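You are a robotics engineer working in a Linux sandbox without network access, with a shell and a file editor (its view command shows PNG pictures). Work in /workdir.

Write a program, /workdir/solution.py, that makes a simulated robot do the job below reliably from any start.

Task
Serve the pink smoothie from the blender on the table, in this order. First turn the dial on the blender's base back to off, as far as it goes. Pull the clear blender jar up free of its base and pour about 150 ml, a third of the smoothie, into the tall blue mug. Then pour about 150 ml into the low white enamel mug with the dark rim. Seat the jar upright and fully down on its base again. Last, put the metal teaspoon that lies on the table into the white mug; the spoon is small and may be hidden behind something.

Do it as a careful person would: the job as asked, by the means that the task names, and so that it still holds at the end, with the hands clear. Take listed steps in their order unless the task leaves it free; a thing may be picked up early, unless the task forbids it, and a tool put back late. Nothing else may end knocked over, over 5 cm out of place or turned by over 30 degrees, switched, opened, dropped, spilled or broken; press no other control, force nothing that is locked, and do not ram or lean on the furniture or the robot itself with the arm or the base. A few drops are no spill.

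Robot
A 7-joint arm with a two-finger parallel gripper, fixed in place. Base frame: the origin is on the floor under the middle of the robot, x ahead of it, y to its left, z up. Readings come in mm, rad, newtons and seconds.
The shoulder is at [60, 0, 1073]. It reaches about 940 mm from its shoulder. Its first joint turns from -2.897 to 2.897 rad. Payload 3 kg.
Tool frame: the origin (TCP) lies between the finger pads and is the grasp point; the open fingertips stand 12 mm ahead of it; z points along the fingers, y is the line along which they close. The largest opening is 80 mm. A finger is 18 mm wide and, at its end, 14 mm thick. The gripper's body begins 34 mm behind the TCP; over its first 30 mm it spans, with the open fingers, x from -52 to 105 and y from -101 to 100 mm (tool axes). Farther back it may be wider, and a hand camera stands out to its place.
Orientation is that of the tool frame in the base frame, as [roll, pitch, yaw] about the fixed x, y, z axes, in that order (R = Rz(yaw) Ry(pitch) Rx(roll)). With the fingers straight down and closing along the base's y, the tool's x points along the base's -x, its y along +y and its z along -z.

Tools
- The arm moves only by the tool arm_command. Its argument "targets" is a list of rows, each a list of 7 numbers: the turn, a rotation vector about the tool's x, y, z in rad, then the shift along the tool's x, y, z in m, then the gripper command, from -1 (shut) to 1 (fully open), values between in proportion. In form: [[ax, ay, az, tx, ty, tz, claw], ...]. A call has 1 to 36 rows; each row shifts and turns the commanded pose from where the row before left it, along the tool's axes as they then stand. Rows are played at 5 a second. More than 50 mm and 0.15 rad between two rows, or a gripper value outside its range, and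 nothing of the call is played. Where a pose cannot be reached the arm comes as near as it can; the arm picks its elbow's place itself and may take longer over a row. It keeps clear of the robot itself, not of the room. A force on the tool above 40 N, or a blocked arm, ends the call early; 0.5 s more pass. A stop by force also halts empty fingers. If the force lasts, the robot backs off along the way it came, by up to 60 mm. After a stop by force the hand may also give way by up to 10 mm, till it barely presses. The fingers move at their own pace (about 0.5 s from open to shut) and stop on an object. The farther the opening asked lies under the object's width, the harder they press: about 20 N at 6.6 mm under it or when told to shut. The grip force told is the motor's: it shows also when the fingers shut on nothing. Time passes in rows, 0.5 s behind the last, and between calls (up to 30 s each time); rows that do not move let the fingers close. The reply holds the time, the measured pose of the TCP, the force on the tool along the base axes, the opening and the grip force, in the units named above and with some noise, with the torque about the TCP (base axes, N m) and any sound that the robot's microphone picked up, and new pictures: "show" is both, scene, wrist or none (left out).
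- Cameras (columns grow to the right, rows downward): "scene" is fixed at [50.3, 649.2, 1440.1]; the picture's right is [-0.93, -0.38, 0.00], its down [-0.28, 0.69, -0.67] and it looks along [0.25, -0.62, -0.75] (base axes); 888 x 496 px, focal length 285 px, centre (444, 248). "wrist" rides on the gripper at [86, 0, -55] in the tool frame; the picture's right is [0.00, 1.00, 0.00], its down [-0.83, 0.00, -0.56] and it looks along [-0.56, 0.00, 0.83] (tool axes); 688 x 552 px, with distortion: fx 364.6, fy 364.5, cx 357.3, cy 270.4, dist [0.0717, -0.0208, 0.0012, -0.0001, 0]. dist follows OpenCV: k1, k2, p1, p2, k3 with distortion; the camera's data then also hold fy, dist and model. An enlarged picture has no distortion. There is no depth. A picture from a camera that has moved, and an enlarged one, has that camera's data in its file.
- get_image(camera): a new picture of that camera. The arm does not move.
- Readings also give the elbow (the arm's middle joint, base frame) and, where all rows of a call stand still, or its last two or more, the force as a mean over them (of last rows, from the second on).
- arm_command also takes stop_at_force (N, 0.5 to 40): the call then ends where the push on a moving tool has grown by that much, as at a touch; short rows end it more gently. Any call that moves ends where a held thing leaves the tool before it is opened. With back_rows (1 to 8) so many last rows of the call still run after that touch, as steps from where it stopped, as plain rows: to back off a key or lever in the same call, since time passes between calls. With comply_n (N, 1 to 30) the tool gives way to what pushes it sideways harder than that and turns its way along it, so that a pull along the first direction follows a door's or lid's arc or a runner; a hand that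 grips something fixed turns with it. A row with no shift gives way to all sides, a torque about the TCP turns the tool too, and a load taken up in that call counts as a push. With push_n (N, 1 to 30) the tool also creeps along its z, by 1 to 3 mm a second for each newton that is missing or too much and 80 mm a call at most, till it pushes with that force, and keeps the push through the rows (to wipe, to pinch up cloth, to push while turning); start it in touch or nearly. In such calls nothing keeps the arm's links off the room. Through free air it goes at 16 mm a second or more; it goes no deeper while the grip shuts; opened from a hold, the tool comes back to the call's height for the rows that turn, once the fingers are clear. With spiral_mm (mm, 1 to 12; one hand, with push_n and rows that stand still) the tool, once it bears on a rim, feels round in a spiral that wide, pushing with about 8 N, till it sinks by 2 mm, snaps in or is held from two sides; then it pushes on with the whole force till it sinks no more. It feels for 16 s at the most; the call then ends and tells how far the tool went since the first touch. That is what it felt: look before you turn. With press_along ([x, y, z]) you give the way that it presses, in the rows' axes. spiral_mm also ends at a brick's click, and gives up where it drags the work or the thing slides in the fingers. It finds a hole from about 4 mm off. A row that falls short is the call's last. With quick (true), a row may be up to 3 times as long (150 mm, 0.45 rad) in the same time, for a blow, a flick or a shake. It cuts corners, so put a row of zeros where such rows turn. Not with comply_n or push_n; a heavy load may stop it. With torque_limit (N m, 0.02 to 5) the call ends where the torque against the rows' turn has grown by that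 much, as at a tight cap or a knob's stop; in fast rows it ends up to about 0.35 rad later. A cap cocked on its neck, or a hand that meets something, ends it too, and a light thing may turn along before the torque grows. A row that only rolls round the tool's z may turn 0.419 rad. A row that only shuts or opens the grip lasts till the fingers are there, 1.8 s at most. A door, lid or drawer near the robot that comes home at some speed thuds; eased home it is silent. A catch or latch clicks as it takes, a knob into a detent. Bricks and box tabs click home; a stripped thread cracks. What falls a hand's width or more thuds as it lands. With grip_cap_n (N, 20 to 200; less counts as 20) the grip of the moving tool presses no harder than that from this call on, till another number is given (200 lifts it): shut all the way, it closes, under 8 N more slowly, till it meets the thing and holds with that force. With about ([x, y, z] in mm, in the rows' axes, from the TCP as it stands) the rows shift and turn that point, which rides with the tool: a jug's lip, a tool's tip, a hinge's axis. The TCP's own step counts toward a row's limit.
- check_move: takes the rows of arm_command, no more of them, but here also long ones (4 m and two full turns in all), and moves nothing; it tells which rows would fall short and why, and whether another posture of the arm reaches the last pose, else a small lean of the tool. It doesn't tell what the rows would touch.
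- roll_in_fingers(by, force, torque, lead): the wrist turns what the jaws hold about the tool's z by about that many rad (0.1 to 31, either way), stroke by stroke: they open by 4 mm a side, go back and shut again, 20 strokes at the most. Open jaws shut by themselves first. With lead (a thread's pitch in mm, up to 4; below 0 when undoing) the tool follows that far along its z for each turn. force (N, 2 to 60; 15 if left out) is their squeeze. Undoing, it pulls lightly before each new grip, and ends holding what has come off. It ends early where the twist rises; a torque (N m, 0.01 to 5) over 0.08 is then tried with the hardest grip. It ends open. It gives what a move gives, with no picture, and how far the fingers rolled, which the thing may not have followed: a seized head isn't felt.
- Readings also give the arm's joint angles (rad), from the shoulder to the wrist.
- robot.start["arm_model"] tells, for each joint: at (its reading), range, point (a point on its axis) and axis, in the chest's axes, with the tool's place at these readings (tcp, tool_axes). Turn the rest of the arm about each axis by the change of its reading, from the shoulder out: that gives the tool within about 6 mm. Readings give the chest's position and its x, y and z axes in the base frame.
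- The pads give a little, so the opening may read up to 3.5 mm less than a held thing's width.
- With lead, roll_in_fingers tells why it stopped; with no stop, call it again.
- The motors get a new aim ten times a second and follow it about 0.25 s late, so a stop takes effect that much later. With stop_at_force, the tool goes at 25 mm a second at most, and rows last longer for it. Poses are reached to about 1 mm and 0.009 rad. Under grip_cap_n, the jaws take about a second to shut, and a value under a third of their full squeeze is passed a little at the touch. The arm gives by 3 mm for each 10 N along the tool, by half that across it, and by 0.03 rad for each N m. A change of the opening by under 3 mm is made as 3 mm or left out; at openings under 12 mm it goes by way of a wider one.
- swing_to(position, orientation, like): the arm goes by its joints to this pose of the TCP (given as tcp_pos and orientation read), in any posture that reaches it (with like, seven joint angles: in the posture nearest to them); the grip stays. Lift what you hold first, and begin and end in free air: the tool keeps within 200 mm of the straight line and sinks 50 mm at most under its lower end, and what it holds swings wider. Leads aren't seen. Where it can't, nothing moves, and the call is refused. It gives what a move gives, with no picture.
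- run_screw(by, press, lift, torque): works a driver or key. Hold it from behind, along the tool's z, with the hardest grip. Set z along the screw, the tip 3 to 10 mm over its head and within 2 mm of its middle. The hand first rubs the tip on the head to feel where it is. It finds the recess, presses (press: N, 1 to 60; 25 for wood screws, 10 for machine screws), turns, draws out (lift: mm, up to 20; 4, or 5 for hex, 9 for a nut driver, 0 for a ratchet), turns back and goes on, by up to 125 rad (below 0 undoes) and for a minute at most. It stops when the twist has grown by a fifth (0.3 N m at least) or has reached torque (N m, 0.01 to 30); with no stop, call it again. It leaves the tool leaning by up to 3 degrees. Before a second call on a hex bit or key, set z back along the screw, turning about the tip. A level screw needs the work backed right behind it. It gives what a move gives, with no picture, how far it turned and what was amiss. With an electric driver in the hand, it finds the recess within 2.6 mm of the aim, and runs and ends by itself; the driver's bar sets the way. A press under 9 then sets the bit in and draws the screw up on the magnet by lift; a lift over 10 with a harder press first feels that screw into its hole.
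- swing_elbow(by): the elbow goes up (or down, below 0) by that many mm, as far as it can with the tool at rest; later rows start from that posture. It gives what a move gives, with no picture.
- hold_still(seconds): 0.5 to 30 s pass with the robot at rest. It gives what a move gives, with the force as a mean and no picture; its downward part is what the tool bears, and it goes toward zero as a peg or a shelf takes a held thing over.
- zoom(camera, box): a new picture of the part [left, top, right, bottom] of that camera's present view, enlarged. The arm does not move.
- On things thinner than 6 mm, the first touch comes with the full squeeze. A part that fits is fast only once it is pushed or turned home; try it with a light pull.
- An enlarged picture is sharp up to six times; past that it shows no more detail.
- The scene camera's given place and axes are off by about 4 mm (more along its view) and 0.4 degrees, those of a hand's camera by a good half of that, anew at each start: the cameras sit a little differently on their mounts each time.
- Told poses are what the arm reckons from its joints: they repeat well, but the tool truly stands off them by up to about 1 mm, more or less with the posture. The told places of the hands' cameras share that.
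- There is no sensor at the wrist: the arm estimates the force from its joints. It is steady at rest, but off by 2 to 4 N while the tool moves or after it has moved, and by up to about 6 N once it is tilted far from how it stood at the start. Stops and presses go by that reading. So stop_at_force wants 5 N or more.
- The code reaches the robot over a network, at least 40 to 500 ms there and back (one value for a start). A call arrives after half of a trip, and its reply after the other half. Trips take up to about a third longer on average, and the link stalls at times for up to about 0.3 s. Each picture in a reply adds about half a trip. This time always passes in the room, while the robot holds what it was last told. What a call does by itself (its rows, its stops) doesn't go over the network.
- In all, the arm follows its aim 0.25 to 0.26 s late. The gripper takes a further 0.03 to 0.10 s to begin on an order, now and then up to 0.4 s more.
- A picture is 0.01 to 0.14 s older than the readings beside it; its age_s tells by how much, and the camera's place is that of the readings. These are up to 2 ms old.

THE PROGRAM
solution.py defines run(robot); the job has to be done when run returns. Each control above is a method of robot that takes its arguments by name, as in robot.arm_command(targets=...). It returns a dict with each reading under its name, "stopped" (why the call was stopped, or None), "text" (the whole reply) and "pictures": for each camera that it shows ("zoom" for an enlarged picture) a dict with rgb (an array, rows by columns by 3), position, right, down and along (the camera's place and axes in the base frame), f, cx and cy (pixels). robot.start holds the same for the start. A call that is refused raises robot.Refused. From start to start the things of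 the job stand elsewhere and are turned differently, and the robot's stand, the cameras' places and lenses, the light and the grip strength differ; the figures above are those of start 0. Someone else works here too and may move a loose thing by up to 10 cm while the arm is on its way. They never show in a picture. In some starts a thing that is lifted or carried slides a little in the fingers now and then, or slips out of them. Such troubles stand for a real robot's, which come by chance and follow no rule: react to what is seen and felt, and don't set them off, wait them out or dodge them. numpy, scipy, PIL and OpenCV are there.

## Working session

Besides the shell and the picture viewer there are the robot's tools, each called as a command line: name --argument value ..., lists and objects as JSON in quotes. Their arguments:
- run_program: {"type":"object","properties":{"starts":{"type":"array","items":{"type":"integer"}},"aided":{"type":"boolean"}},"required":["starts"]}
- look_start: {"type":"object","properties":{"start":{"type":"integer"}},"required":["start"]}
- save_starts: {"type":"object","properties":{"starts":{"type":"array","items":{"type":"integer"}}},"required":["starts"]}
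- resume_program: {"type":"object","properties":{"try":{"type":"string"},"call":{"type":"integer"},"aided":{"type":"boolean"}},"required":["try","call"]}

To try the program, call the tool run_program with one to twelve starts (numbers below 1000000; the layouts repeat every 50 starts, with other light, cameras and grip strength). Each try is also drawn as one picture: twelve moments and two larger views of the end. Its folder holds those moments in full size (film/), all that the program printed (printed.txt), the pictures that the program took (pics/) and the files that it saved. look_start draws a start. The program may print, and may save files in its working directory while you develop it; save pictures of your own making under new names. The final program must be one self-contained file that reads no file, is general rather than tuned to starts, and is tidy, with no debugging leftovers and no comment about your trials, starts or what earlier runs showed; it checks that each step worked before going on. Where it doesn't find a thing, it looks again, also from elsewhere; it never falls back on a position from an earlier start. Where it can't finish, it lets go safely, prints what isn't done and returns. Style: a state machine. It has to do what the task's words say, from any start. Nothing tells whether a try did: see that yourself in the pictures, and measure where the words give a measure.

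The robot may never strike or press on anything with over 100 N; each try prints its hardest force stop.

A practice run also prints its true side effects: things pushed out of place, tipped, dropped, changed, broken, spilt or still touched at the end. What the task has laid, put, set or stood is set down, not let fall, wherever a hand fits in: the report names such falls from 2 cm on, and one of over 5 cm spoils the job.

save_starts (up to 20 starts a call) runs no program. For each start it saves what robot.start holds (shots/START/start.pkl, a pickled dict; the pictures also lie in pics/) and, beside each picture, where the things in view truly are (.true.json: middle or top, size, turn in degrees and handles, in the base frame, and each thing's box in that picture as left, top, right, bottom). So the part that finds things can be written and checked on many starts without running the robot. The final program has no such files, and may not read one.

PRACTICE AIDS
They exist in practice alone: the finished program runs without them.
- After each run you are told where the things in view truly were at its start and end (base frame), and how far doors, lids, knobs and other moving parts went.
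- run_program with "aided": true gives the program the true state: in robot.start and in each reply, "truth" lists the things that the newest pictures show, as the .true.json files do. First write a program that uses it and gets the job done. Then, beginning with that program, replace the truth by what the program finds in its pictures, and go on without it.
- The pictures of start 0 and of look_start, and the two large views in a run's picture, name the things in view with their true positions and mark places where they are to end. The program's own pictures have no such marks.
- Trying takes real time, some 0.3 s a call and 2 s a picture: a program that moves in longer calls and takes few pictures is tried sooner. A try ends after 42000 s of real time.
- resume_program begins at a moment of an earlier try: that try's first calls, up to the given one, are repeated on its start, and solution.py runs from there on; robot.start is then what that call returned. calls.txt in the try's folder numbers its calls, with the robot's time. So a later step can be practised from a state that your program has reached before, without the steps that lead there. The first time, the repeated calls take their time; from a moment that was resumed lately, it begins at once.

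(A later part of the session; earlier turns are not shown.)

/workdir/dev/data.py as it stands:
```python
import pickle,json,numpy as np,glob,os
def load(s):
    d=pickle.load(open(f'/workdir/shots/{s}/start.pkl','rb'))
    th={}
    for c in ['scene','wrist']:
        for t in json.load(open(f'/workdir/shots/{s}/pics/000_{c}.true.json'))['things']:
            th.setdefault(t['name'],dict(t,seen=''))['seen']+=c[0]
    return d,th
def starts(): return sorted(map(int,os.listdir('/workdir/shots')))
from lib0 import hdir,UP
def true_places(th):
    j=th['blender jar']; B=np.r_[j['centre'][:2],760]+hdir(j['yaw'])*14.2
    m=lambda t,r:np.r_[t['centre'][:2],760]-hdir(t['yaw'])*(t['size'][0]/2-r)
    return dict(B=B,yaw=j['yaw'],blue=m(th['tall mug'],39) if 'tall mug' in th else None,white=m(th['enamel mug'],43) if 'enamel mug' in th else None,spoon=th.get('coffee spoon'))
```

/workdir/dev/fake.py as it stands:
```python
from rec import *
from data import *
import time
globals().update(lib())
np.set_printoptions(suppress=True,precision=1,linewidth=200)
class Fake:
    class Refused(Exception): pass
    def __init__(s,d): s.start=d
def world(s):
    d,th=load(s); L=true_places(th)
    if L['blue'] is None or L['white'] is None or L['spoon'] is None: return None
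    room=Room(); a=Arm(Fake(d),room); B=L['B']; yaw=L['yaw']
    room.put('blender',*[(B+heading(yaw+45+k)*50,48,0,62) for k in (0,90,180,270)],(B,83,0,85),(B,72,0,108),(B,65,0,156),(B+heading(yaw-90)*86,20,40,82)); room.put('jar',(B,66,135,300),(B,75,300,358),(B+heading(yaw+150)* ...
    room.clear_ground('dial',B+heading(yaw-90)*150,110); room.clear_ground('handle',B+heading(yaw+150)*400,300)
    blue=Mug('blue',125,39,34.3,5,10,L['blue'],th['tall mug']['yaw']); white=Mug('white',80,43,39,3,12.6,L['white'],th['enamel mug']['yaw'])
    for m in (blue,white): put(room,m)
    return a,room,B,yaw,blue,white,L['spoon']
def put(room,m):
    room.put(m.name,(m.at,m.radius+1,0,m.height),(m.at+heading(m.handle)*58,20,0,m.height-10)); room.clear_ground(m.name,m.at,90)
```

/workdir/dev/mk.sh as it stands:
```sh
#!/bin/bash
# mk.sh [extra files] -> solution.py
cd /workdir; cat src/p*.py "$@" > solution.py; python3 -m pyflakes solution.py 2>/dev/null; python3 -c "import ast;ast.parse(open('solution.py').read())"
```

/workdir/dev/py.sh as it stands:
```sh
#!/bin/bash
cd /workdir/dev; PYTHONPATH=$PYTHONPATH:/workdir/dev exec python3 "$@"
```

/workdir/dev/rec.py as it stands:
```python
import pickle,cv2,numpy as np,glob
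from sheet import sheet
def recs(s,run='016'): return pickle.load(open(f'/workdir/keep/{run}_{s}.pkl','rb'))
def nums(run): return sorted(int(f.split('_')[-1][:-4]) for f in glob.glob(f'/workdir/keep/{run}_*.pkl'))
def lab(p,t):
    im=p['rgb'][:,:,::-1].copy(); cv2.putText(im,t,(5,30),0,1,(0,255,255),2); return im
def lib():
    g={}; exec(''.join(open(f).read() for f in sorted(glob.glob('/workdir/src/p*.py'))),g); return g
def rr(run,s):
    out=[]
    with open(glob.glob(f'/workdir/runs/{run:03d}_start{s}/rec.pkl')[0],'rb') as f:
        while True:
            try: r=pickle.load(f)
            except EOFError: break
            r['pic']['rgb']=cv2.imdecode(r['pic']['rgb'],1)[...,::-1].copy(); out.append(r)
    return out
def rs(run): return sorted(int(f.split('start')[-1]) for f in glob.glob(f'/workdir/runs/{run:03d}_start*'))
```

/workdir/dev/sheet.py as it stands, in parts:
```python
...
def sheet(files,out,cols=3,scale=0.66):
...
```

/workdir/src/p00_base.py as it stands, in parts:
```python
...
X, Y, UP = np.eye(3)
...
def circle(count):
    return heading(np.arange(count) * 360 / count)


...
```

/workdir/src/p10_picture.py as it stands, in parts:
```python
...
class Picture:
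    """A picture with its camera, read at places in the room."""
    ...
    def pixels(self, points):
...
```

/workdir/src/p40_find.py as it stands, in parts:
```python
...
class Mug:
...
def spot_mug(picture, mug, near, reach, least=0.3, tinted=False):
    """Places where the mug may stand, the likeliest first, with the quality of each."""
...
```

```bash
cd /workdir; cat dev/show.py; dev/py.sh show.py 40 3 0.65 7028:53,54,56,58,61,63
```

```text
# show.py run cols scale start:n,n,n ...
from rec import *
import sys
run,cols,sc=int(sys.argv[1]),int(sys.argv[2]),float(sys.argv[3]); ims=[]
for a in sys.argv[4:]:
    s,ns=a.split(':'); R=rr(run,s)
    for n in ns.split(','):
        ims+=[lab(r['pic'],f"{s}#{r['n']}") for r in R if (n.isdigit() and r['n']==int(n)) or n in r['who']]
sheet(ims,'../tmp/a.jpg',cols,sc)
```

View /workdir/tmp/a.jpg

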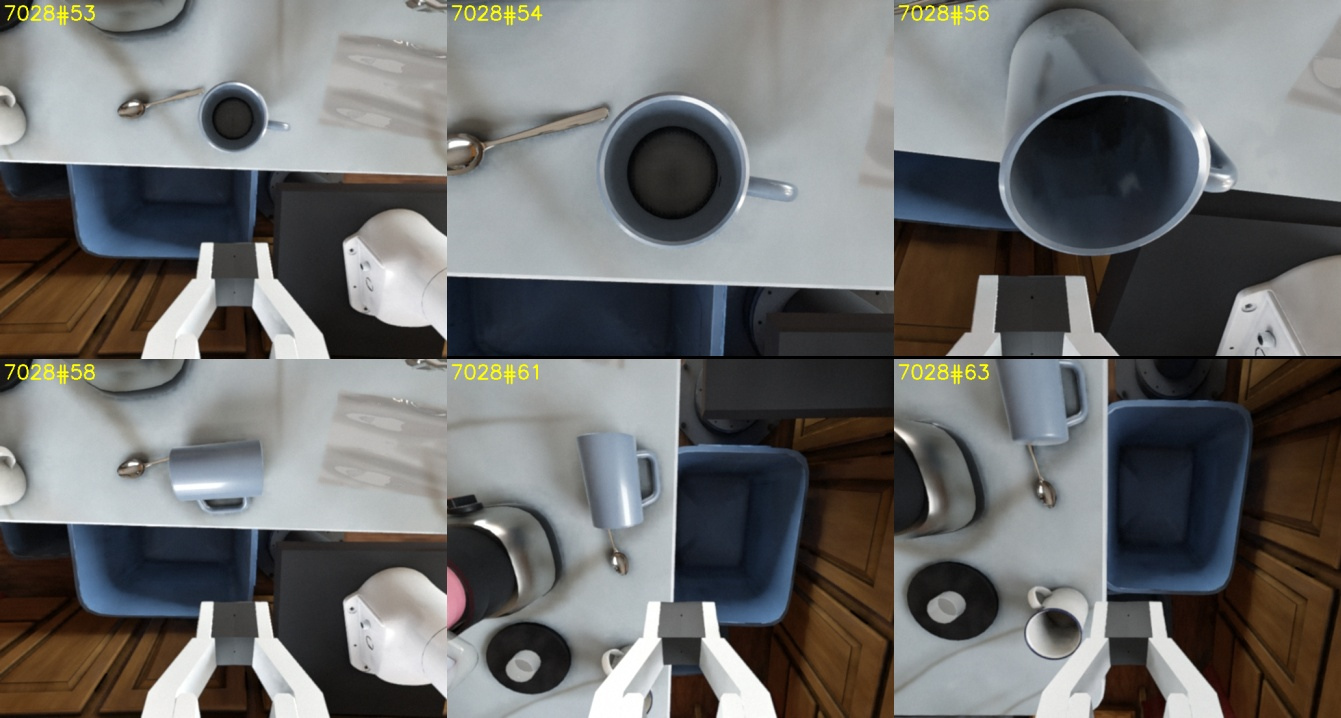

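```bash
cd /workdir/dev; sed -n 50,62p ../runs/040_start7028/calls.txt | cut -c1-420; cat > h38.py <<'E'
from fake import *
R={r['n']:r for r in rr(40,7028)}
ims=[]
for n in (28,54,56,58):
    r=R[n]; p=Picture(r['pic'],mount_error=r['mount'])
    m=Mug('blue',125,39,34.3,5,10,r['mugs']['blue'][0])
    f=spot_mug(p,m,m.at,20,0.2)
    print(n,r['pose'][0],r['pose'][1][:,2],r['pose'][1][:,0],m.at,f[:1],r['pic'].get('age_s'))
    im=r['pic']['rgb'][:,:,::-1].copy()
    for at,col in ((m.at,(0,0,255)),)+(((f[0][0],(0,255,0)),) if f else ()):
        for h,rad in ((125,39),(0,35)):
            for q in p.pixels(at+UP*h+circle(60)*rad): cv2.circle(im,tuple(int(v) for v in q),1,col,-1)
    ims.append(im)
sheet(ims,'../tmp/a.jpg',2,0.9)
E
./py.sh h38.py
```

```text
50 95.5 s swing_to
51 95.8 s zoom
52 98.6 s swing_to
53 98.8 s get_image
54 99.4 s zoom
55 101.7 s swing_to
56 101.9 s zoom
57 104.2 s swing_to
58 104.4 s get_image
59 107.2 s swing_to
60 109.3 s swing_to
61 109.5 s get_image
62 111.7 s swing_to
28 [357.3 323.9 949.8] [ 0. -0. -1.] [-0.9 -0.4 -0. ] [373.5 289.5 760. ] [(array([373.6, 289. , 760. ]), np.float64(0.7778658866882324))] 0.041
54 [ 231.8  307.3 1083.4] [ 0.4  0.  -0.9] [0.9 0.  0.4] [292.6 308.1 760. ] [(array([293.6, 307.6, 760. ]), np.float64(0.8403534889221191))] 0.037
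56 [290.6 343.6 950.2] [ 0.  0. -1.] [1.  0.1 0. ] [293.8 307.3 760. ] [(array([290.4, 316.3, 760. ]), np.float64(0.8551419973373413))] 0.045
58 [ 232.8  305.9 1083.3] [ 0.4  0.  -0.9] [ 0.9 -0.   0.4] [293.8 307.3 760. ] [(array([293.7, 318.2, 760. ]), np.float64(0.33358120918273926))] 0.034
```

View /workdir/tmp/a.jpg

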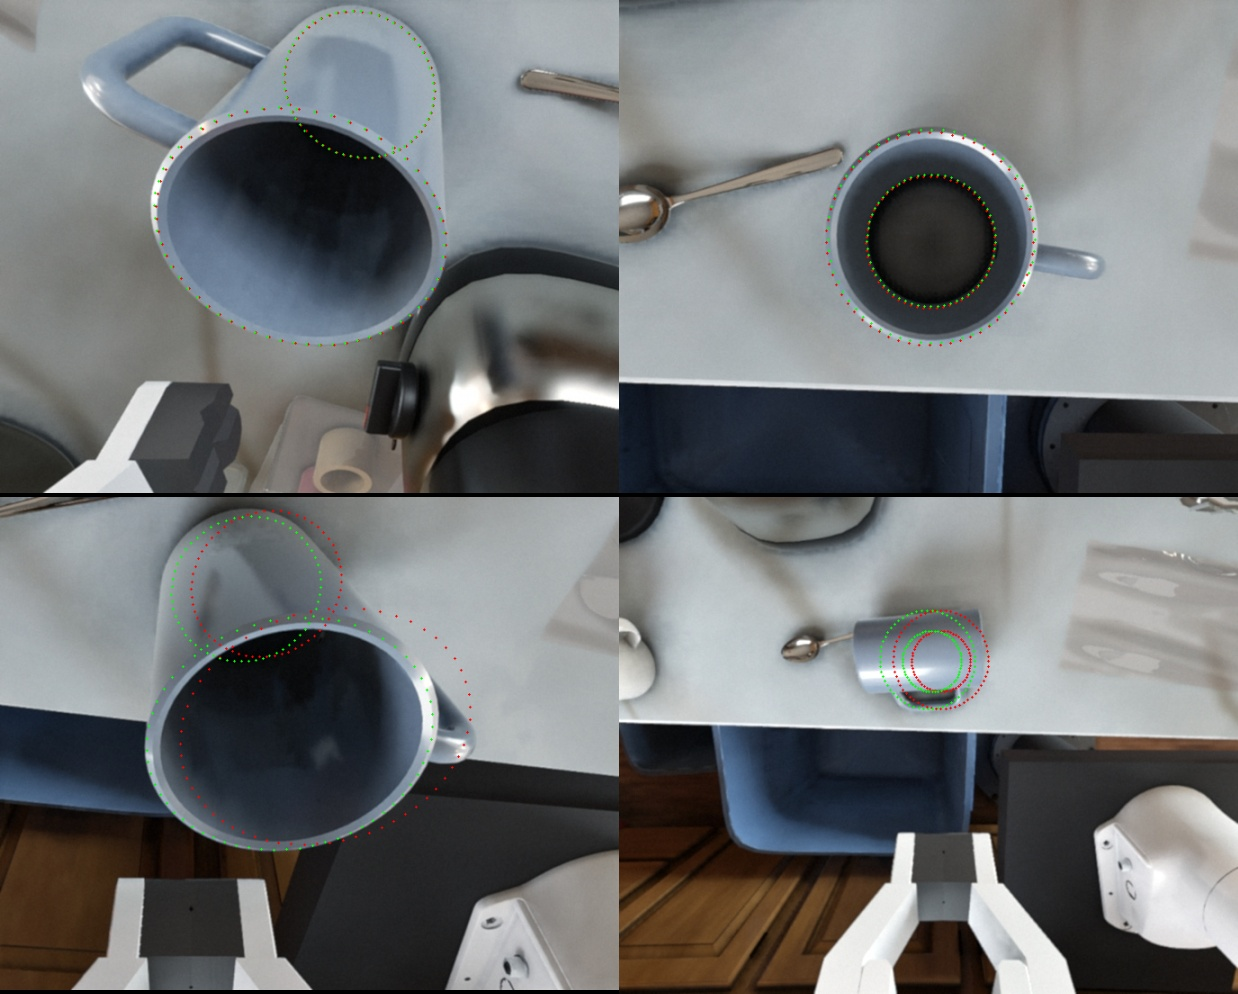

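```bash
cd /workdir; dev/py.sh show.py 40 3 0.65 7030:80,85,87,91,92,95,96,99,102; cat > solution.py <<'E'
def run(robot):
    print(robot.start.get('clock'), robot.start.get('tcp_pos'))
    for k in range(7):
        r = robot.get_image(camera='wrist')
        print(k, [(t['name'], t['centre'], t.get('tilt'), t.get('yaw')) for t in r.get('truth', []) if 'tall' in t['name']])
    r = robot.hold_still(seconds=3)
    r = robot.get_image(camera='wrist')
    print(r.get('clock'), [t for t in r.get('truth', []) if 'tall' in t['name']])
E
```

```text
(no output)
```

resume_program --try "040_start7028" --call 55 --aided true

```text
start 7028: the program ran to its end; ended at 108 s after 9 calls; force stops 0; side effects: table mug tipped; table mug was pushed out of place; picture: runs/041_start7028/film.png
truly, at the start (base frame, mm): blender dial middle [502.0, 363.0, 821.0], turned to 60.0 degrees (shut 0.0, open 60.0); blender jar middle [476.0, 448.0, 1006.0], turned 8.0 degrees; tall mug middle [371.0, 271.0, 823.0], turned -98.0 degrees; enamel mug middle [296.0, 664.0, 800.0], turned -59.0 degrees; coffee spoon middle [318.0, 422.0, 767.0], turned 106.0 degrees; cordless blender middle [490.0, 450.0, 838.0], turned 8.0 degrees
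truly, at the end (base frame, mm): blender dial middle [502.0, 363.0, 821.0], turned to 0.0 degrees (shut 0.0, open 60.0); blender jar middle [476.0, 448.0, 1006.0], turned 8.0 degrees; tall mug middle [285.0, 328.0, 790.0], turned -175.0 degrees; enamel mug middle [296.0, 664.0, 800.0], turned -59.0 degrees; coffee spoon middle [318.0, 422.0, 767.0], turned 106.0 degrees; cordless blender middle [490.0, 450.0, 838.0], turned 8.0 degrees; clear wrap middle [336.0, 50.0, 763.0], its own corners [[254.0, -50.0, 760.0], [387.0, -68.0, 761.0], [419.0, 149.0, 760.0], [284.0, 168.0, 762.0]], 97% lying open; napkin ring middle [639.0, 375.0, 777.0], turned 0.0 degrees; clear bag middle [665.0, 375.0, 808.0]; blender lid middle [485.0, 660.0, 777.0], turned 0.0 degrees; napkin ring middle [691.0, 375.0, 777.0], turned 0.0 degrees
truly, parts that move: blender dial turns from 0 (shut) to 60 (open) degrees: 60 at the start, -0 to 60 on the way, 0 at the end
101.7 [290.6, 343.5, 950.1]
0 [('tall mug', [285.0, 311.0, 823.0], 4, -100.0)]
1 [('tall mug', [269.0, 367.0, 824.0], 13, -116.0)]
2 [('tall mug', [267.0, 349.0, 810.0], 59, -157.0)]
3 [('tall mug', [285.0, 328.0, 790.0], 89, -175.0)]
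4 [('tall mug', [285.0, 328.0, 790.0], 89, -175.0)]
5 [('tall mug', [285.0, 328.0, 790.0], 89, -175.0)]
6 [('tall mug', [285.0, 328.0, 790.0], 89, -175.0)]
None [{'name': 'tall mug', 'centre': [285.0, 328.0, 790.0], 'size': [117.0, 78.0, 125.0], 'yaw': -175.0, 'tilt': 89, 'foot_top_z': [726.0, 854.0], 'handles': [[241.0, 316.0, 765.0]]}]
```

View /workdir/tmp/a.jpg

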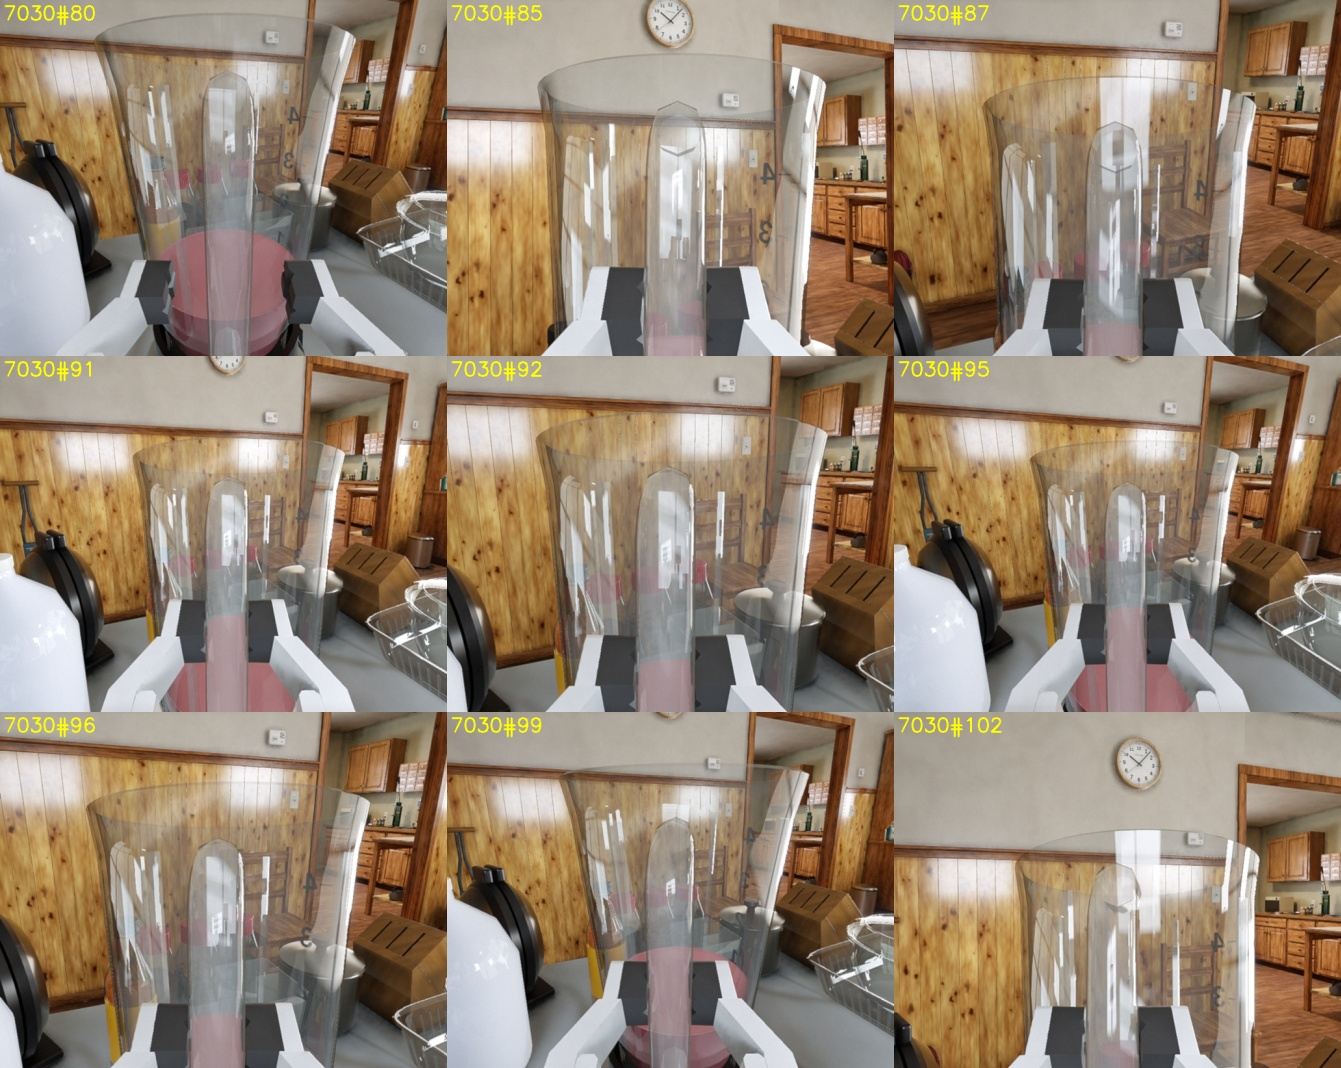

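```bash
cd /workdir; dev/mk.sh; grep -l "slid in the fingers\|not in the hand\|left the hand" runs/*/log.txt runs/*/printed.txt 2>/dev/null
```

```text
runs/020_start22/log.txt
runs/024_start858/log.txt
runs/040_start7030/log.txt
```

```bash
cd /workdir; cl(){ sed -e 's/np.float64(\([-0-9]*\.[0-9]\)[0-9]*)/\1/g' -e 's/array(\(\[[^]]*\]\))/\1/g' -e 's/,  */, /g' -e 's/\[  */[/g' -e "s/, {'centre.*//" -e 's/ real[0-9]* cpu[0-9.]*//'| cut -c1-200; }; echo 7010; awk '/== READ_DIAL/{f=1} /== GRIP_JAR/{f=0} f' runs/040_start7010/log.txt | grep 'read_dial (\|==\|STOP' | cl; awk '/== TURN_DIAL/{f=1} /== READ_DIAL/{f=0} f' runs/040_start7010/log.txt | cl; echo 7023; awk '/== RETURN_MUGS/{f=1} /== GRIP_JAR/{f=0} f' runs/040_start7023/log.txt | grep -v swing_to | cl | head -50; for f in runs/0{31,39,40}_*/log.txt; do echo $(echo $f | sed 's/.*start//;s/.log.txt//') $(grep '> read_dial' $f | cl | sed 's/.*read_dial (\([-0-9.]*\),.*/\1/') $(awk '/== TURN_DIAL/{f=1} /== READ_DIAL/{f=0} f' $f | grep -o 'rows[0-9]* .*STOP stopped in row [0-9]*' | sed 's/p\[[^]]*\]//; s/w0.0//; s/STOP stopped in//'); done
```

```text
7010
== READ_DIAL 31.1
   > read_dial (58.1, [503.1, 348.9, 822.1], None)
== MAKE_ROOM 34.0
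== MAKE_ROOM 61.7
== TURN_DIAL 61.7
== READ_DIAL 83.1
   > read_dial (3.1, [505.3, 351.6, 822.1], None)
== RETURN_MUGS 85.5
== TURN_DIAL 61.7
  #40 swing_to t65.3 qerr 0.01
  #41 swing_to t66.9 qerr 0.03
  #42 swing_to t68.5 qerr 0.06
  #43 arm_command t69.7 rows2 p[475.8 295.1 943.6] F[-0.4  1.   0.2] w0.0
  #44 arm_command t71.6 rows7 p[474.2 314.1 851. ] F[-2.1  0.1 -1.3] w0.0
  #45 arm_command t73.5 rows2 p[471.6 339.2 829.1] F[-0.3  1.2 -1. ] w0.0
  #46 arm_command t79.1 rows25 p[482.6 338.7 811.9] F[-3.5 -0.7 -1.6] w0.0
  #47 arm_command t83.1 rows17 p[477.2 294.9 944.1] F[-0.7 -0.5 -1.7] w0.0
7023
== RETURN_MUGS 119.4
  #73 get_image t-1.0 look_at_mug<g<find_mug
  #74 zoom t-1.0 look_at_mug<g<find_mug
   > spot_mug [(0, 0.8)]
   > look_at_mug (True, 'blue', [282.8, 450.5, 760. ], [283.1, 450.9, 760. ], 180.0, [nan, nan, nan])
  #76 zoom t-1.0 confirm_mug<shift_mug<return_mugs
   > spot_mug [(0, 0.8)]
  #77 arm_command t126.1 rows3 p[295.3 415.9 903.9] F[0.6 -1.   0.3] w30.1
  #78 zoom t-1.0 confirm_mug<shift_mug<return_mugs
   > spot_mug [(1, 0.7)]
  #79 arm_command t127.9 rows1 p[295.7 416.7 880. ] F[2.5 -1.5  1.3] w30.1
  #80 arm_command t129.1 rows2 p[295.6 417.1 880.2] F[2.2 -1.   1.7] w5.4
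  #81 arm_command t130.3 rows3 p[296.3 415.6 898.9] F[1.9 -1.7 -3.8] w5.4
  #82 arm_command t132.7 rows5 p[342.1 398.2 899.3] F[-1.5 -0.3 -0.3] w0.0 STOP stopped in row 2: the held thing left the tool; the commanded pose is now the measured one
  #83 arm_command t134.9 rows7 p[297.  416.9 897.6] F[1.6 -3.3  3.6] w0.0 STOP stopped in row 7: the force on the tool passed its limit at 46 N (the readings are from af
  #84 arm_command t137.0 rows2 p[296.9 416.7 897.7] F[1.7 -1.4 -0.6] w30.1
  #85 arm_command t138.4 rows4 p[297.  416.3 967. ] F[-0.5 -1.5  0.7] w30.1
RETURN_MUGS: stopped in row 2: the held thing left the tool; the commanded pose is now the measured one
== RETURN_MUGS 138.4
  #87 get_image t-1.0 look_at_mug<g<find_mug
  #89 get_image t-1.0 look_at_mug<g<find_mug
  #90 zoom t-1.0 look_at_mug<g<find_mug
   > spot_mug [(3, 0.7)]
   > look_at_mug (True, 'blue', [282.9, 450.9, 760. ], [316.2, 431.7, 760. ], -179.0, [nan, nan, nan])
  #92 zoom t-1.0 confirm_mug<shift_mug<return_mugs
   > spot_mug [(3, 0.8)]
  #93 arm_command t145.9 rows3 p[330.7 397.  904.3] F[1.1 -0.2  1.8] w30.1
  #94 zoom t-1.0 confirm_mug<shift_mug<return_mugs
   > spot_mug [(1, 0.7)]
  #95 arm_command t147.7 rows1 p[331.9 397.3 880. ] F[2.5  0.1 -0.8] w30.1
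  #96 arm_command t148.9 rows2 p[331.3 397.3 880.7] F[3.1 0.3 0.2] w5.4
  #97 arm_command t150.1 rows3 p[330.9 397.5 898.6] F[0.7 -2.4 -4.1] w5.4
  #98 arm_command t154.2 rows3 p[416.6 370.2 897.7] F[0.5 -1.6 -4.1] w5.4
  #99 arm_command t157.3 rows12 p[415.7 371.7 881. ] F[0.  -4.7  1.2] w5.4
   > touch 2.2
  #100 arm_command t158.9 rows2 p[415.5 371.7 881.1] F[0.2 -1.9 -0.8] w30.4
  #101 arm_command t160.3 rows4 p[415.4 372.3 949.4] F[0.9 -0.1  0.2] w30.4
  #103 get_image t-1.0 look_at_mug<g<find_mug
  #104 zoom t-1.0 look_at_mug<g<find_mug
   > spot_mug [(0, 0.8)]
   > look_at_mug (True, 'blue', [403.3, 405.6, 760. ], [402.5, 403.4, 760. ], -179.0, [nan, nan, nan])
== RETURN_MUGS 376.3
161 ml in the blue mug, 166 ml in the white mug
The smoothie is served.
3003 60.7 -4.3 rows25 F[-1.9 0.4 2.2] row 24
3007 60.3 -0.0
3015 57.2 0.0
4005 54.4 2.8 rows25 F[-2.7 -0.1 -0.6] row 25
4008 59.5 -0.2 rows26 F[-5. -1.8 -2.6] row 25
4016 56.6 2.8
4018 55.7 3.5 rows25 F[-1.3 3. 2. ] row 25
4020 59.5 1.7
4021 57.3 55.9 -2.1
4026 55.3 0.6
4027 58.1 2.5 rows25 F[-2.5 -2. 3.1] row 25
4033 62.1 0.0
6001 58.0 -2.1
6002 56.4 57.5 2.0 rows25 F[-3.9 -0.9 1.8] row 25
6004 59.8 -0.6
6009 60.8 -0.7 rows25 F[-0.7 -2.6 0.7] row 24
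6011 57.9 63.5 3.1 rows25 F[-4.7 3.4 1.8] row 25
6012 57.3 0.7
6013 60.1 1.8 rows25 F[-2.4 3.6 2. ] row 24
6019 60.7 -2.9 rows25 F[-2.7 -0.8 2.7] row 22
6022 55.9 -3.9 rows25 F[-2.7 -2. 1.5] row 24
6025 60.0 3.3
6029 58.0 1.2
6035 59.8 -1.2
7000 61.6 0.0 rows26 F[-3.6 -2.7 3.3] row 24
7006 59.1 -1.5
7010 58.1 3.1
7014 60.5 -4.1
7017 60.9 0.2
7023 58.4 55.4 0.0
7024 55.5 -0.3
7028 61.2 -1.3 rows25 F[-5.4 -2.2 2.8] row 21
7030 56.0 -4.2 rows25 F[ 0.4 -0.9 1.2] row 24
7031 57.9 2.2
7032 61.0 -0.2
7034 58.0 0.7 rows25 F[-4.5 -1.7 -0.4] row 25
```

```bash
cd /workdir; cat dev/slip.py dev/nopour.py dev/nojar.py; ls dev | tr '\n' ' '; for f in runs/024_*/log.txt runs/025_*/log.txt runs/020_start22/log.txt; do echo $f; grep '> check_hold\|> look (\|^[A-Z_]*:' $f | sed -e 's/np.float64(\([-0-9]*\.[0-9]\)[0-9]*)/\1/g' -e 's/array(\(\[[^]]*\]\))/\1/g' -e 's/,  */, /g' -e 's/\[  */[/g' -e "s/, {'centre.*//" | grep -v 'True_' | cut -c1-120 | head -8; done
```

```text
Job.find_mugs = (lambda f: lambda self: (f(self), State.GRIP_JAR)[1])(Job.find_mugs)
Job.pick_spoon = lambda self: State.END
_raise_up = Jar.raise_up
def _slip(self):
    k = start_no() // 50 - 10
    if getattr(self, 'slipped', False) or k >= 10: return _raise_up(self)
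    self.slipped = True
    way, tilt = self.stands[:2]; at, facing = self.arm.pose
    path = lift_path(self.seat, way, np.degrees(np.arcsin(facing[2, 2])), max(tilt, 0))[2:]
    self.lift = [moved(pose, at - path[0][0]) for pose in path]
    self.seated, self.trail = False, []
    n, up = [(2, 0), (3, 0), (4, 0), (4, 5), (4, 10), (4, 15), (4, 22), (4, 30), (4, 45), (4, 65)][k]
    self.arm.move(self.lift[1:n + 1], speed=25, spin=12)
    if up: self.arm.move([moved(self.lift[-2], UP * up)], speed=30)
    self.arm.grip(21, rows=3); k % 2 or self.arm.grip(0); self.gripped = k % 2 == 0; self.arm.picture('scene'); self.arm.picture()
    print('   > SLIP', n, up, self.arm.width, jar_truth())
    raise Trouble('the held thing left the tool')
Jar.raise_up = _slip
LIMIT = 1800
def _pour(self, mug):
    start = self.stance; ways = start[3] + np.arange(-70, 101, 5)
    margin = self.pour_room(mug, start, self.arm.joints[None], ways)[0]
    if margin.max() < 5: raise Trouble(f'there is no room to pour into the {mug.name} mug')
    margin = np.minimum(margin, np.convolve(np.clip(margin, -20, 35), np.ones(3) / 3, 'same'))
    way = ways[np.argmax(margin - 0.05 * np.abs(ways - start[3]))]
    high = np.r_[mug.at[:2], CARRY_HEIGHT, way, 35]
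    self.trail.append(high); self.carry([high]); self.check_hold(); mug.served = 150; self.carry_back()
Jar.pour = _pour
Job.check_servings = lambda self: State.GRIP_JAR if self.thirsty else State.PICK_SPOON
metal_in_smoothie = lambda *a: 100 * (TRUTH['coffee spoon']['centre'][2] > 800)
LIMIT = 3600
glimpse_mug = lambda *a: 1
Job.grip_jar = lambda self: State.PICK_SPOON
LIMIT = 2400
metal_in_smoothie = lambda *a: 100 * (TRUTH["coffee spoon"]["centre"][2] > 800)
glimpse_mug = lambda *a: 1
data.py e1.py e10.py e11.py e12.py e13.py e2.py e3.py e4.py e5.py e6.py e7.py e8.py e9.py ed.py fake.py fall.py force.py glance.py h1.py h10.py h11.py h12.py h13.py h14.py h15.py h16.py h17.py h18.py h19.py h2.py h20.py h21.py h22.py h23.py h24.py h25.py h26.py h27.py h28.py h29.py h3.py h30.py h31.py h32.py h33.py h34.py h35.py h36.py h37.py h38.py h4.py h5.py h6.py h7.py h8.py h9.py jar0.py jar1.py jl.sh kin.py lg.sh lib0.py m1.py m2.py m3.py mk.sh nojar.py nopour.py p1.py p2.py p3.py p4.py p5.py p6.py p7.py p8.py peek.py picks.py plan0.py py.sh rec.py repinch.py replay1.py s1.py s2.py s3.py sheet.py shifted.py show.py skin.py slip.py spy.py steplift.py swings.py timed.py v1.py v10.py v11.py v12.py v13.py v14.py v15.py v16.py v17.py v18.py v19.py v2.py v20.py v21.py v3.py v4.py v5.py v6.py v7.py v8.py v9.py vis.py runs/024_start1010/log.txt
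   > look ([337.8, -0.2, 0. , 0.3, 2.8]
   > look ([338. , 0. , 0. , 3. , 2.3]
   > look ([337.5, 0.9, -0.3, 2. , 3.1]
   > look ([339.1, 0.2, 0. , 4.4, 5. ]
runs/024_start1061/log.txt
   > look ([247.7, 0. , -0. , 0.3, 2.5]
   > look ([247.9, -0.2, -0.1, -1.3, -2.4]
   > look ([247.8, 0.9, -0. , 1.1, -2.1]
   > look ([248. , -0.1, -0.1, 2. , -1.9]
runs/024_start501/log.txt
   > look ([339.3, 0.3, -0.3, 1.4, -0. ]
   > look ([336.9, 0.1, 0. , -3. , -1.4]
LIFT_JAR: the held thing left the tool
   > look ([338.2, 0. , -0. , -3.3, -0.7]
   > look ([338.6, -0.1, -0.1, -3.5, 0.2]
   > look ([337.7, 0. , -0.1, 2.2, -4.2]
   > look ([331.4, 12. , -0.5, -3.9, 4.2]
   > look ([335.3, 1.5, 0.3, -0.7, 0.4]
runs/024_start552/log.txt
   > look ([338.1, -0.3, -0.4, 2.3, 4.8]
   > look ([337.9, -0. , -0.1, 3.5, 4.8]
LIFT_JAR: the held thing left the tool
   > look ([338. , 0.2, -0.5, 5.2, 2.1]
   > look ([338.3, -0. , 0. , 6. , 4. ]
   > look ([338.5, -0.3, -0.3, 5.2, 4. ]
   > look ([338.8, -0.2, -0.2, 7.1, 3.8]
   > look ([338.6, 0.5, -0.7, 3.1, 5.1]
runs/024_start603/log.txt
   > look ([337.7, -0.1, -0.2, -5.8, -0.7]
   > look ([337.5, -0. , 0. , -3.4, -1.3]
LIFT_JAR: the held thing left the tool
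   > look ([337.8, 0.5, 0. , -0.1, -3.5]
   > look ([337.6, 0.6, -0.1, 0.9, -5. ]
   > look ([338.9, -0.1, -0.1, -2.1, -1.6]
   > look ([339.6, -0. , 0. , 2. , -1.5]
   > look ([338.2, 1.8, 0.8, -2.6, 0.4]
runs/024_start654/log.txt
   > look ([337.2, -0.1, -0.2, -3. , -1.7]
   > look ([337.2, -0.1, -0. , -3.2, -1.1]
LIFT_JAR: the held thing left the tool
   > look ([338.4, 0.8, -0. , -0. , 0.1]
   > look ([337.8, -0.1, -0.1, -1.6, -0.3]
   > look ([338. , -0.1, -0.2, -2.2, -0.3]
   > look ([337.8, -0.1, -0.1, -1.9, -0.3]
   > look ([337.4, 12.2, -0.4, -9.1, 0.3]
runs/024_start705/log.txt
   > look ([337.9, -0.1, -0.1, -1.8, 1.4]
   > look ([338.1, 0.2, 0. , -0.2, 1.1]
LIFT_JAR: the held thing left the tool
   > look ([330.4, 0.5, 0. , 8.4, 0.8]
   > look ([331.1, -0. , 0.1, 8.2, 0.6]
   > look ([337.6, -0. , -0.1, 2.3, 0.4]
   > look ([337.8, 0. , -0.1, 2.6, 0.5]
   > look ([336.7, 0.7, 1. , 0.1, 3.4]
runs/024_start756/log.txt
   > look ([337.6, 0. , -0.2, 1.9, -3. ]
   > look ([337.7, 0. , -0.2, 1.3, -2.6]
LIFT_JAR: the held thing left the tool
   > look ([336.6, -0.8, 0.3, 6.6, -3.9]
   > look ([337.5, -0.5, -0. , 5.5, -3.6]
   > look ([337.4, 0.2, -0.2, 4.7, -3.7]
   > look ([337.6, 0.1, -0.1, 5.4, -3.9]
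   > look ([338.1, 1.6, 0.2, 2. , 1.2]
runs/024_start807/log.txt
   > look ([247.7, -0.1, -0.1, -1.1, 1. ]
   > look ([248. , 0. , -0. , -1.5, -2.9]
LIFT_JAR: the held thing left the tool
   > look ([245.1, 22.1, 0.5, 0.1, 0.8]
LIFT_JAR: stopped in row 4: the held thing left the tool; the commanded pose is now the measured one
RELEASE_JAR: the jar does not stand as expected
   > look ([233.4, 27. , -1.5, 5.4, 4.8]
GRIP_JAR: stopped in row 1: the force on the tool changed by as much as was asked; the commanded pose now lies on the ro
runs/024_start858/log.txt
   > look ([337.8, -0.4, -0.1, -1.1, -0.1]
   > look ([337.8, -0.1, -0.1, -1.6, 0.1]
LIFT_JAR: the held thing left the tool
   > look ([338.2, 12.3, -2.4, -9.7, 0.9]
   > look ([338.7, 12.2, -2.7, -10.5, 1. ]
   > look ([339.1, 12.2, -2.4, -8.7, 1.7]
   > check_hold (np.False_, [135. , -2.9, -0.5, -5. , 0. , 0.2], [604.1, 398.5, 224.8, -21.2, 6.3]
LIFT_JAR: the jar slid in the fingers
runs/025_start562/log.txt
   > look ([247.7, 0. , -0. , -1.8, -0.8]
   > look ([247.8, -0.1, -0. , -1.9, -1.8]
LIFT_JAR: the held thing left the tool
   > look ([247.5, -0. , -0. , -0.8, 0.6]
   > look ([247.4, -0.1, -0. , -1.1, 0.2]
   > look ([247.8, -0.1, -0.1, -1. , -0.6]
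LIFT_JAR: stopped in row 11: the held thing left the tool; the commanded pose is now the measured one
runs/025_start615/log.txt
   > look ([337.5, -0. , -0. , -2. , 0.2]
   > look ([337.3, -0. , 0. , -0.9, -0.5]
LIFT_JAR: the held thing left the tool
   > look ([336.8, 0.5, 0.4, 1.7, -0.4]
   > look ([337.8, -0.3, -0.1, -0.5, 2.2]
   > look ([337.5, -0.3, -0. , -1.1, 1.9]
   > look ([336.5, 0.4, -0. , 3.6, -1.8]
runs/025_start661/log.txt
   > look ([247.5, 0. , -0. , -1.7, -2. ]
   > look ([247.9, 0. , -0. , -0.5, -1.6]
LIFT_JAR: the held thing left the tool
   > look ([247.6, 1.9, -0.2, 0.5, 2.5]
   > look ([248. , -0.1, -0.2, 0.5, -0.3]
   > look ([247.9, 0.1, -0.2, 0.2, -0.1]
runs/025_start756/log.txt
   > look ([337.8, -0. , -0.2, 1.8, -2.8]
   > look ([337.9, 0.1, -0.2, 1.4, -2.5]
LIFT_JAR: the held thing left the tool
   > look ([336.6, 1.8, 0.6, 1.6, -1.3]
   > look ([337.1, 0.4, 0.1, 2.8, -2.2]
   > look ([337.1, 0.3, 0.1, 3. , -2.2]
runs/025_start807/log.txt
   > look ([248.1, -0.2, -0.2, -1.5, -0. ]
   > look ([247.5, 0. , -0. , -1.5, 0.4]
LIFT_JAR: the held thing left the tool
   > check_hold (np.False_, [139. , -8.9, 1.6, 10.9, 2. , -0.1], [470.2, -555. , 183. , -112.4, 3.4]
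   > look ([249.8, 22.4, 2.3, -4.5, 2.7]
LIFT_JAR: stopped in row 4: the held thing left the tool; the commanded pose is now the measured one
   > look ([251.8, 12.1, -2.5, -1. , 6.3]
   > look ([251.3, 12.6, -2.3, -0.5, 9.5]
runs/025_start858/log.txt
   > look ([337.5, -0.3, -0.1, -1.8, -0.5]
   > look ([337.2, -0. , -0. , -2.3, -0.5]
LIFT_JAR: the held thing left the tool
   > look ([337.2, -0.6, 0.1, 0.3, -2.8]
   > look ([336.9, -0.1, -0.1, -1. , -3. ]
   > look ([336.9, -0. , -0. , -0.4, -2.9]
runs/025_start913/log.txt
   > look ([247.7, -0.2, 0. , -1. , 1.6]
   > look ([247.9, -0. , -0. , -1.2, -0.7]
LIFT_JAR: the held thing left the tool
runs/025_start964/log.txt
   > look ([247.6, 0. , -0.2, 0.4, -1.1]
   > look ([247.7, 0.2, -0.3, 1. , -0.3]
LIFT_JAR: the held thing left the tool
runs/020_start22/log.txt
   > look ([-22.5, -0. , -0. , 0. , -1.8]
   > look ([-22.7, -0. , -0. , 0.5, -2.1]
   > check_hold (np.False_, [126.9, 8.1, -2.8, -0.5, -0.5, -0.2], [218. , 561.3, 77.8, 30.8, 66.8]
POUR: the jar slid in the fingers
   > check_hold (np.False_, [125.9, 10.3, -2.9, -0.9, -0.3, -0.1], [625.6, 390.3, 188.9, -23. , 24.9]
   > look ([-22.8, 0.1, -0.1, 3.8, -3. ]
   > look ([-22.1, 0.1, -0. , 1. , -0.5]
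   > look ([-21.8, -0. , -0. , 0.9, 0.4]
```

save_starts --starts '[7030,7028]'

```text
shots/7030: start.pkl, pics/000_scene.true.json, pics/000_wrist.true.json
shots/7028: start.pkl, pics/000_scene.true.json, pics/000_wrist.true.json
```

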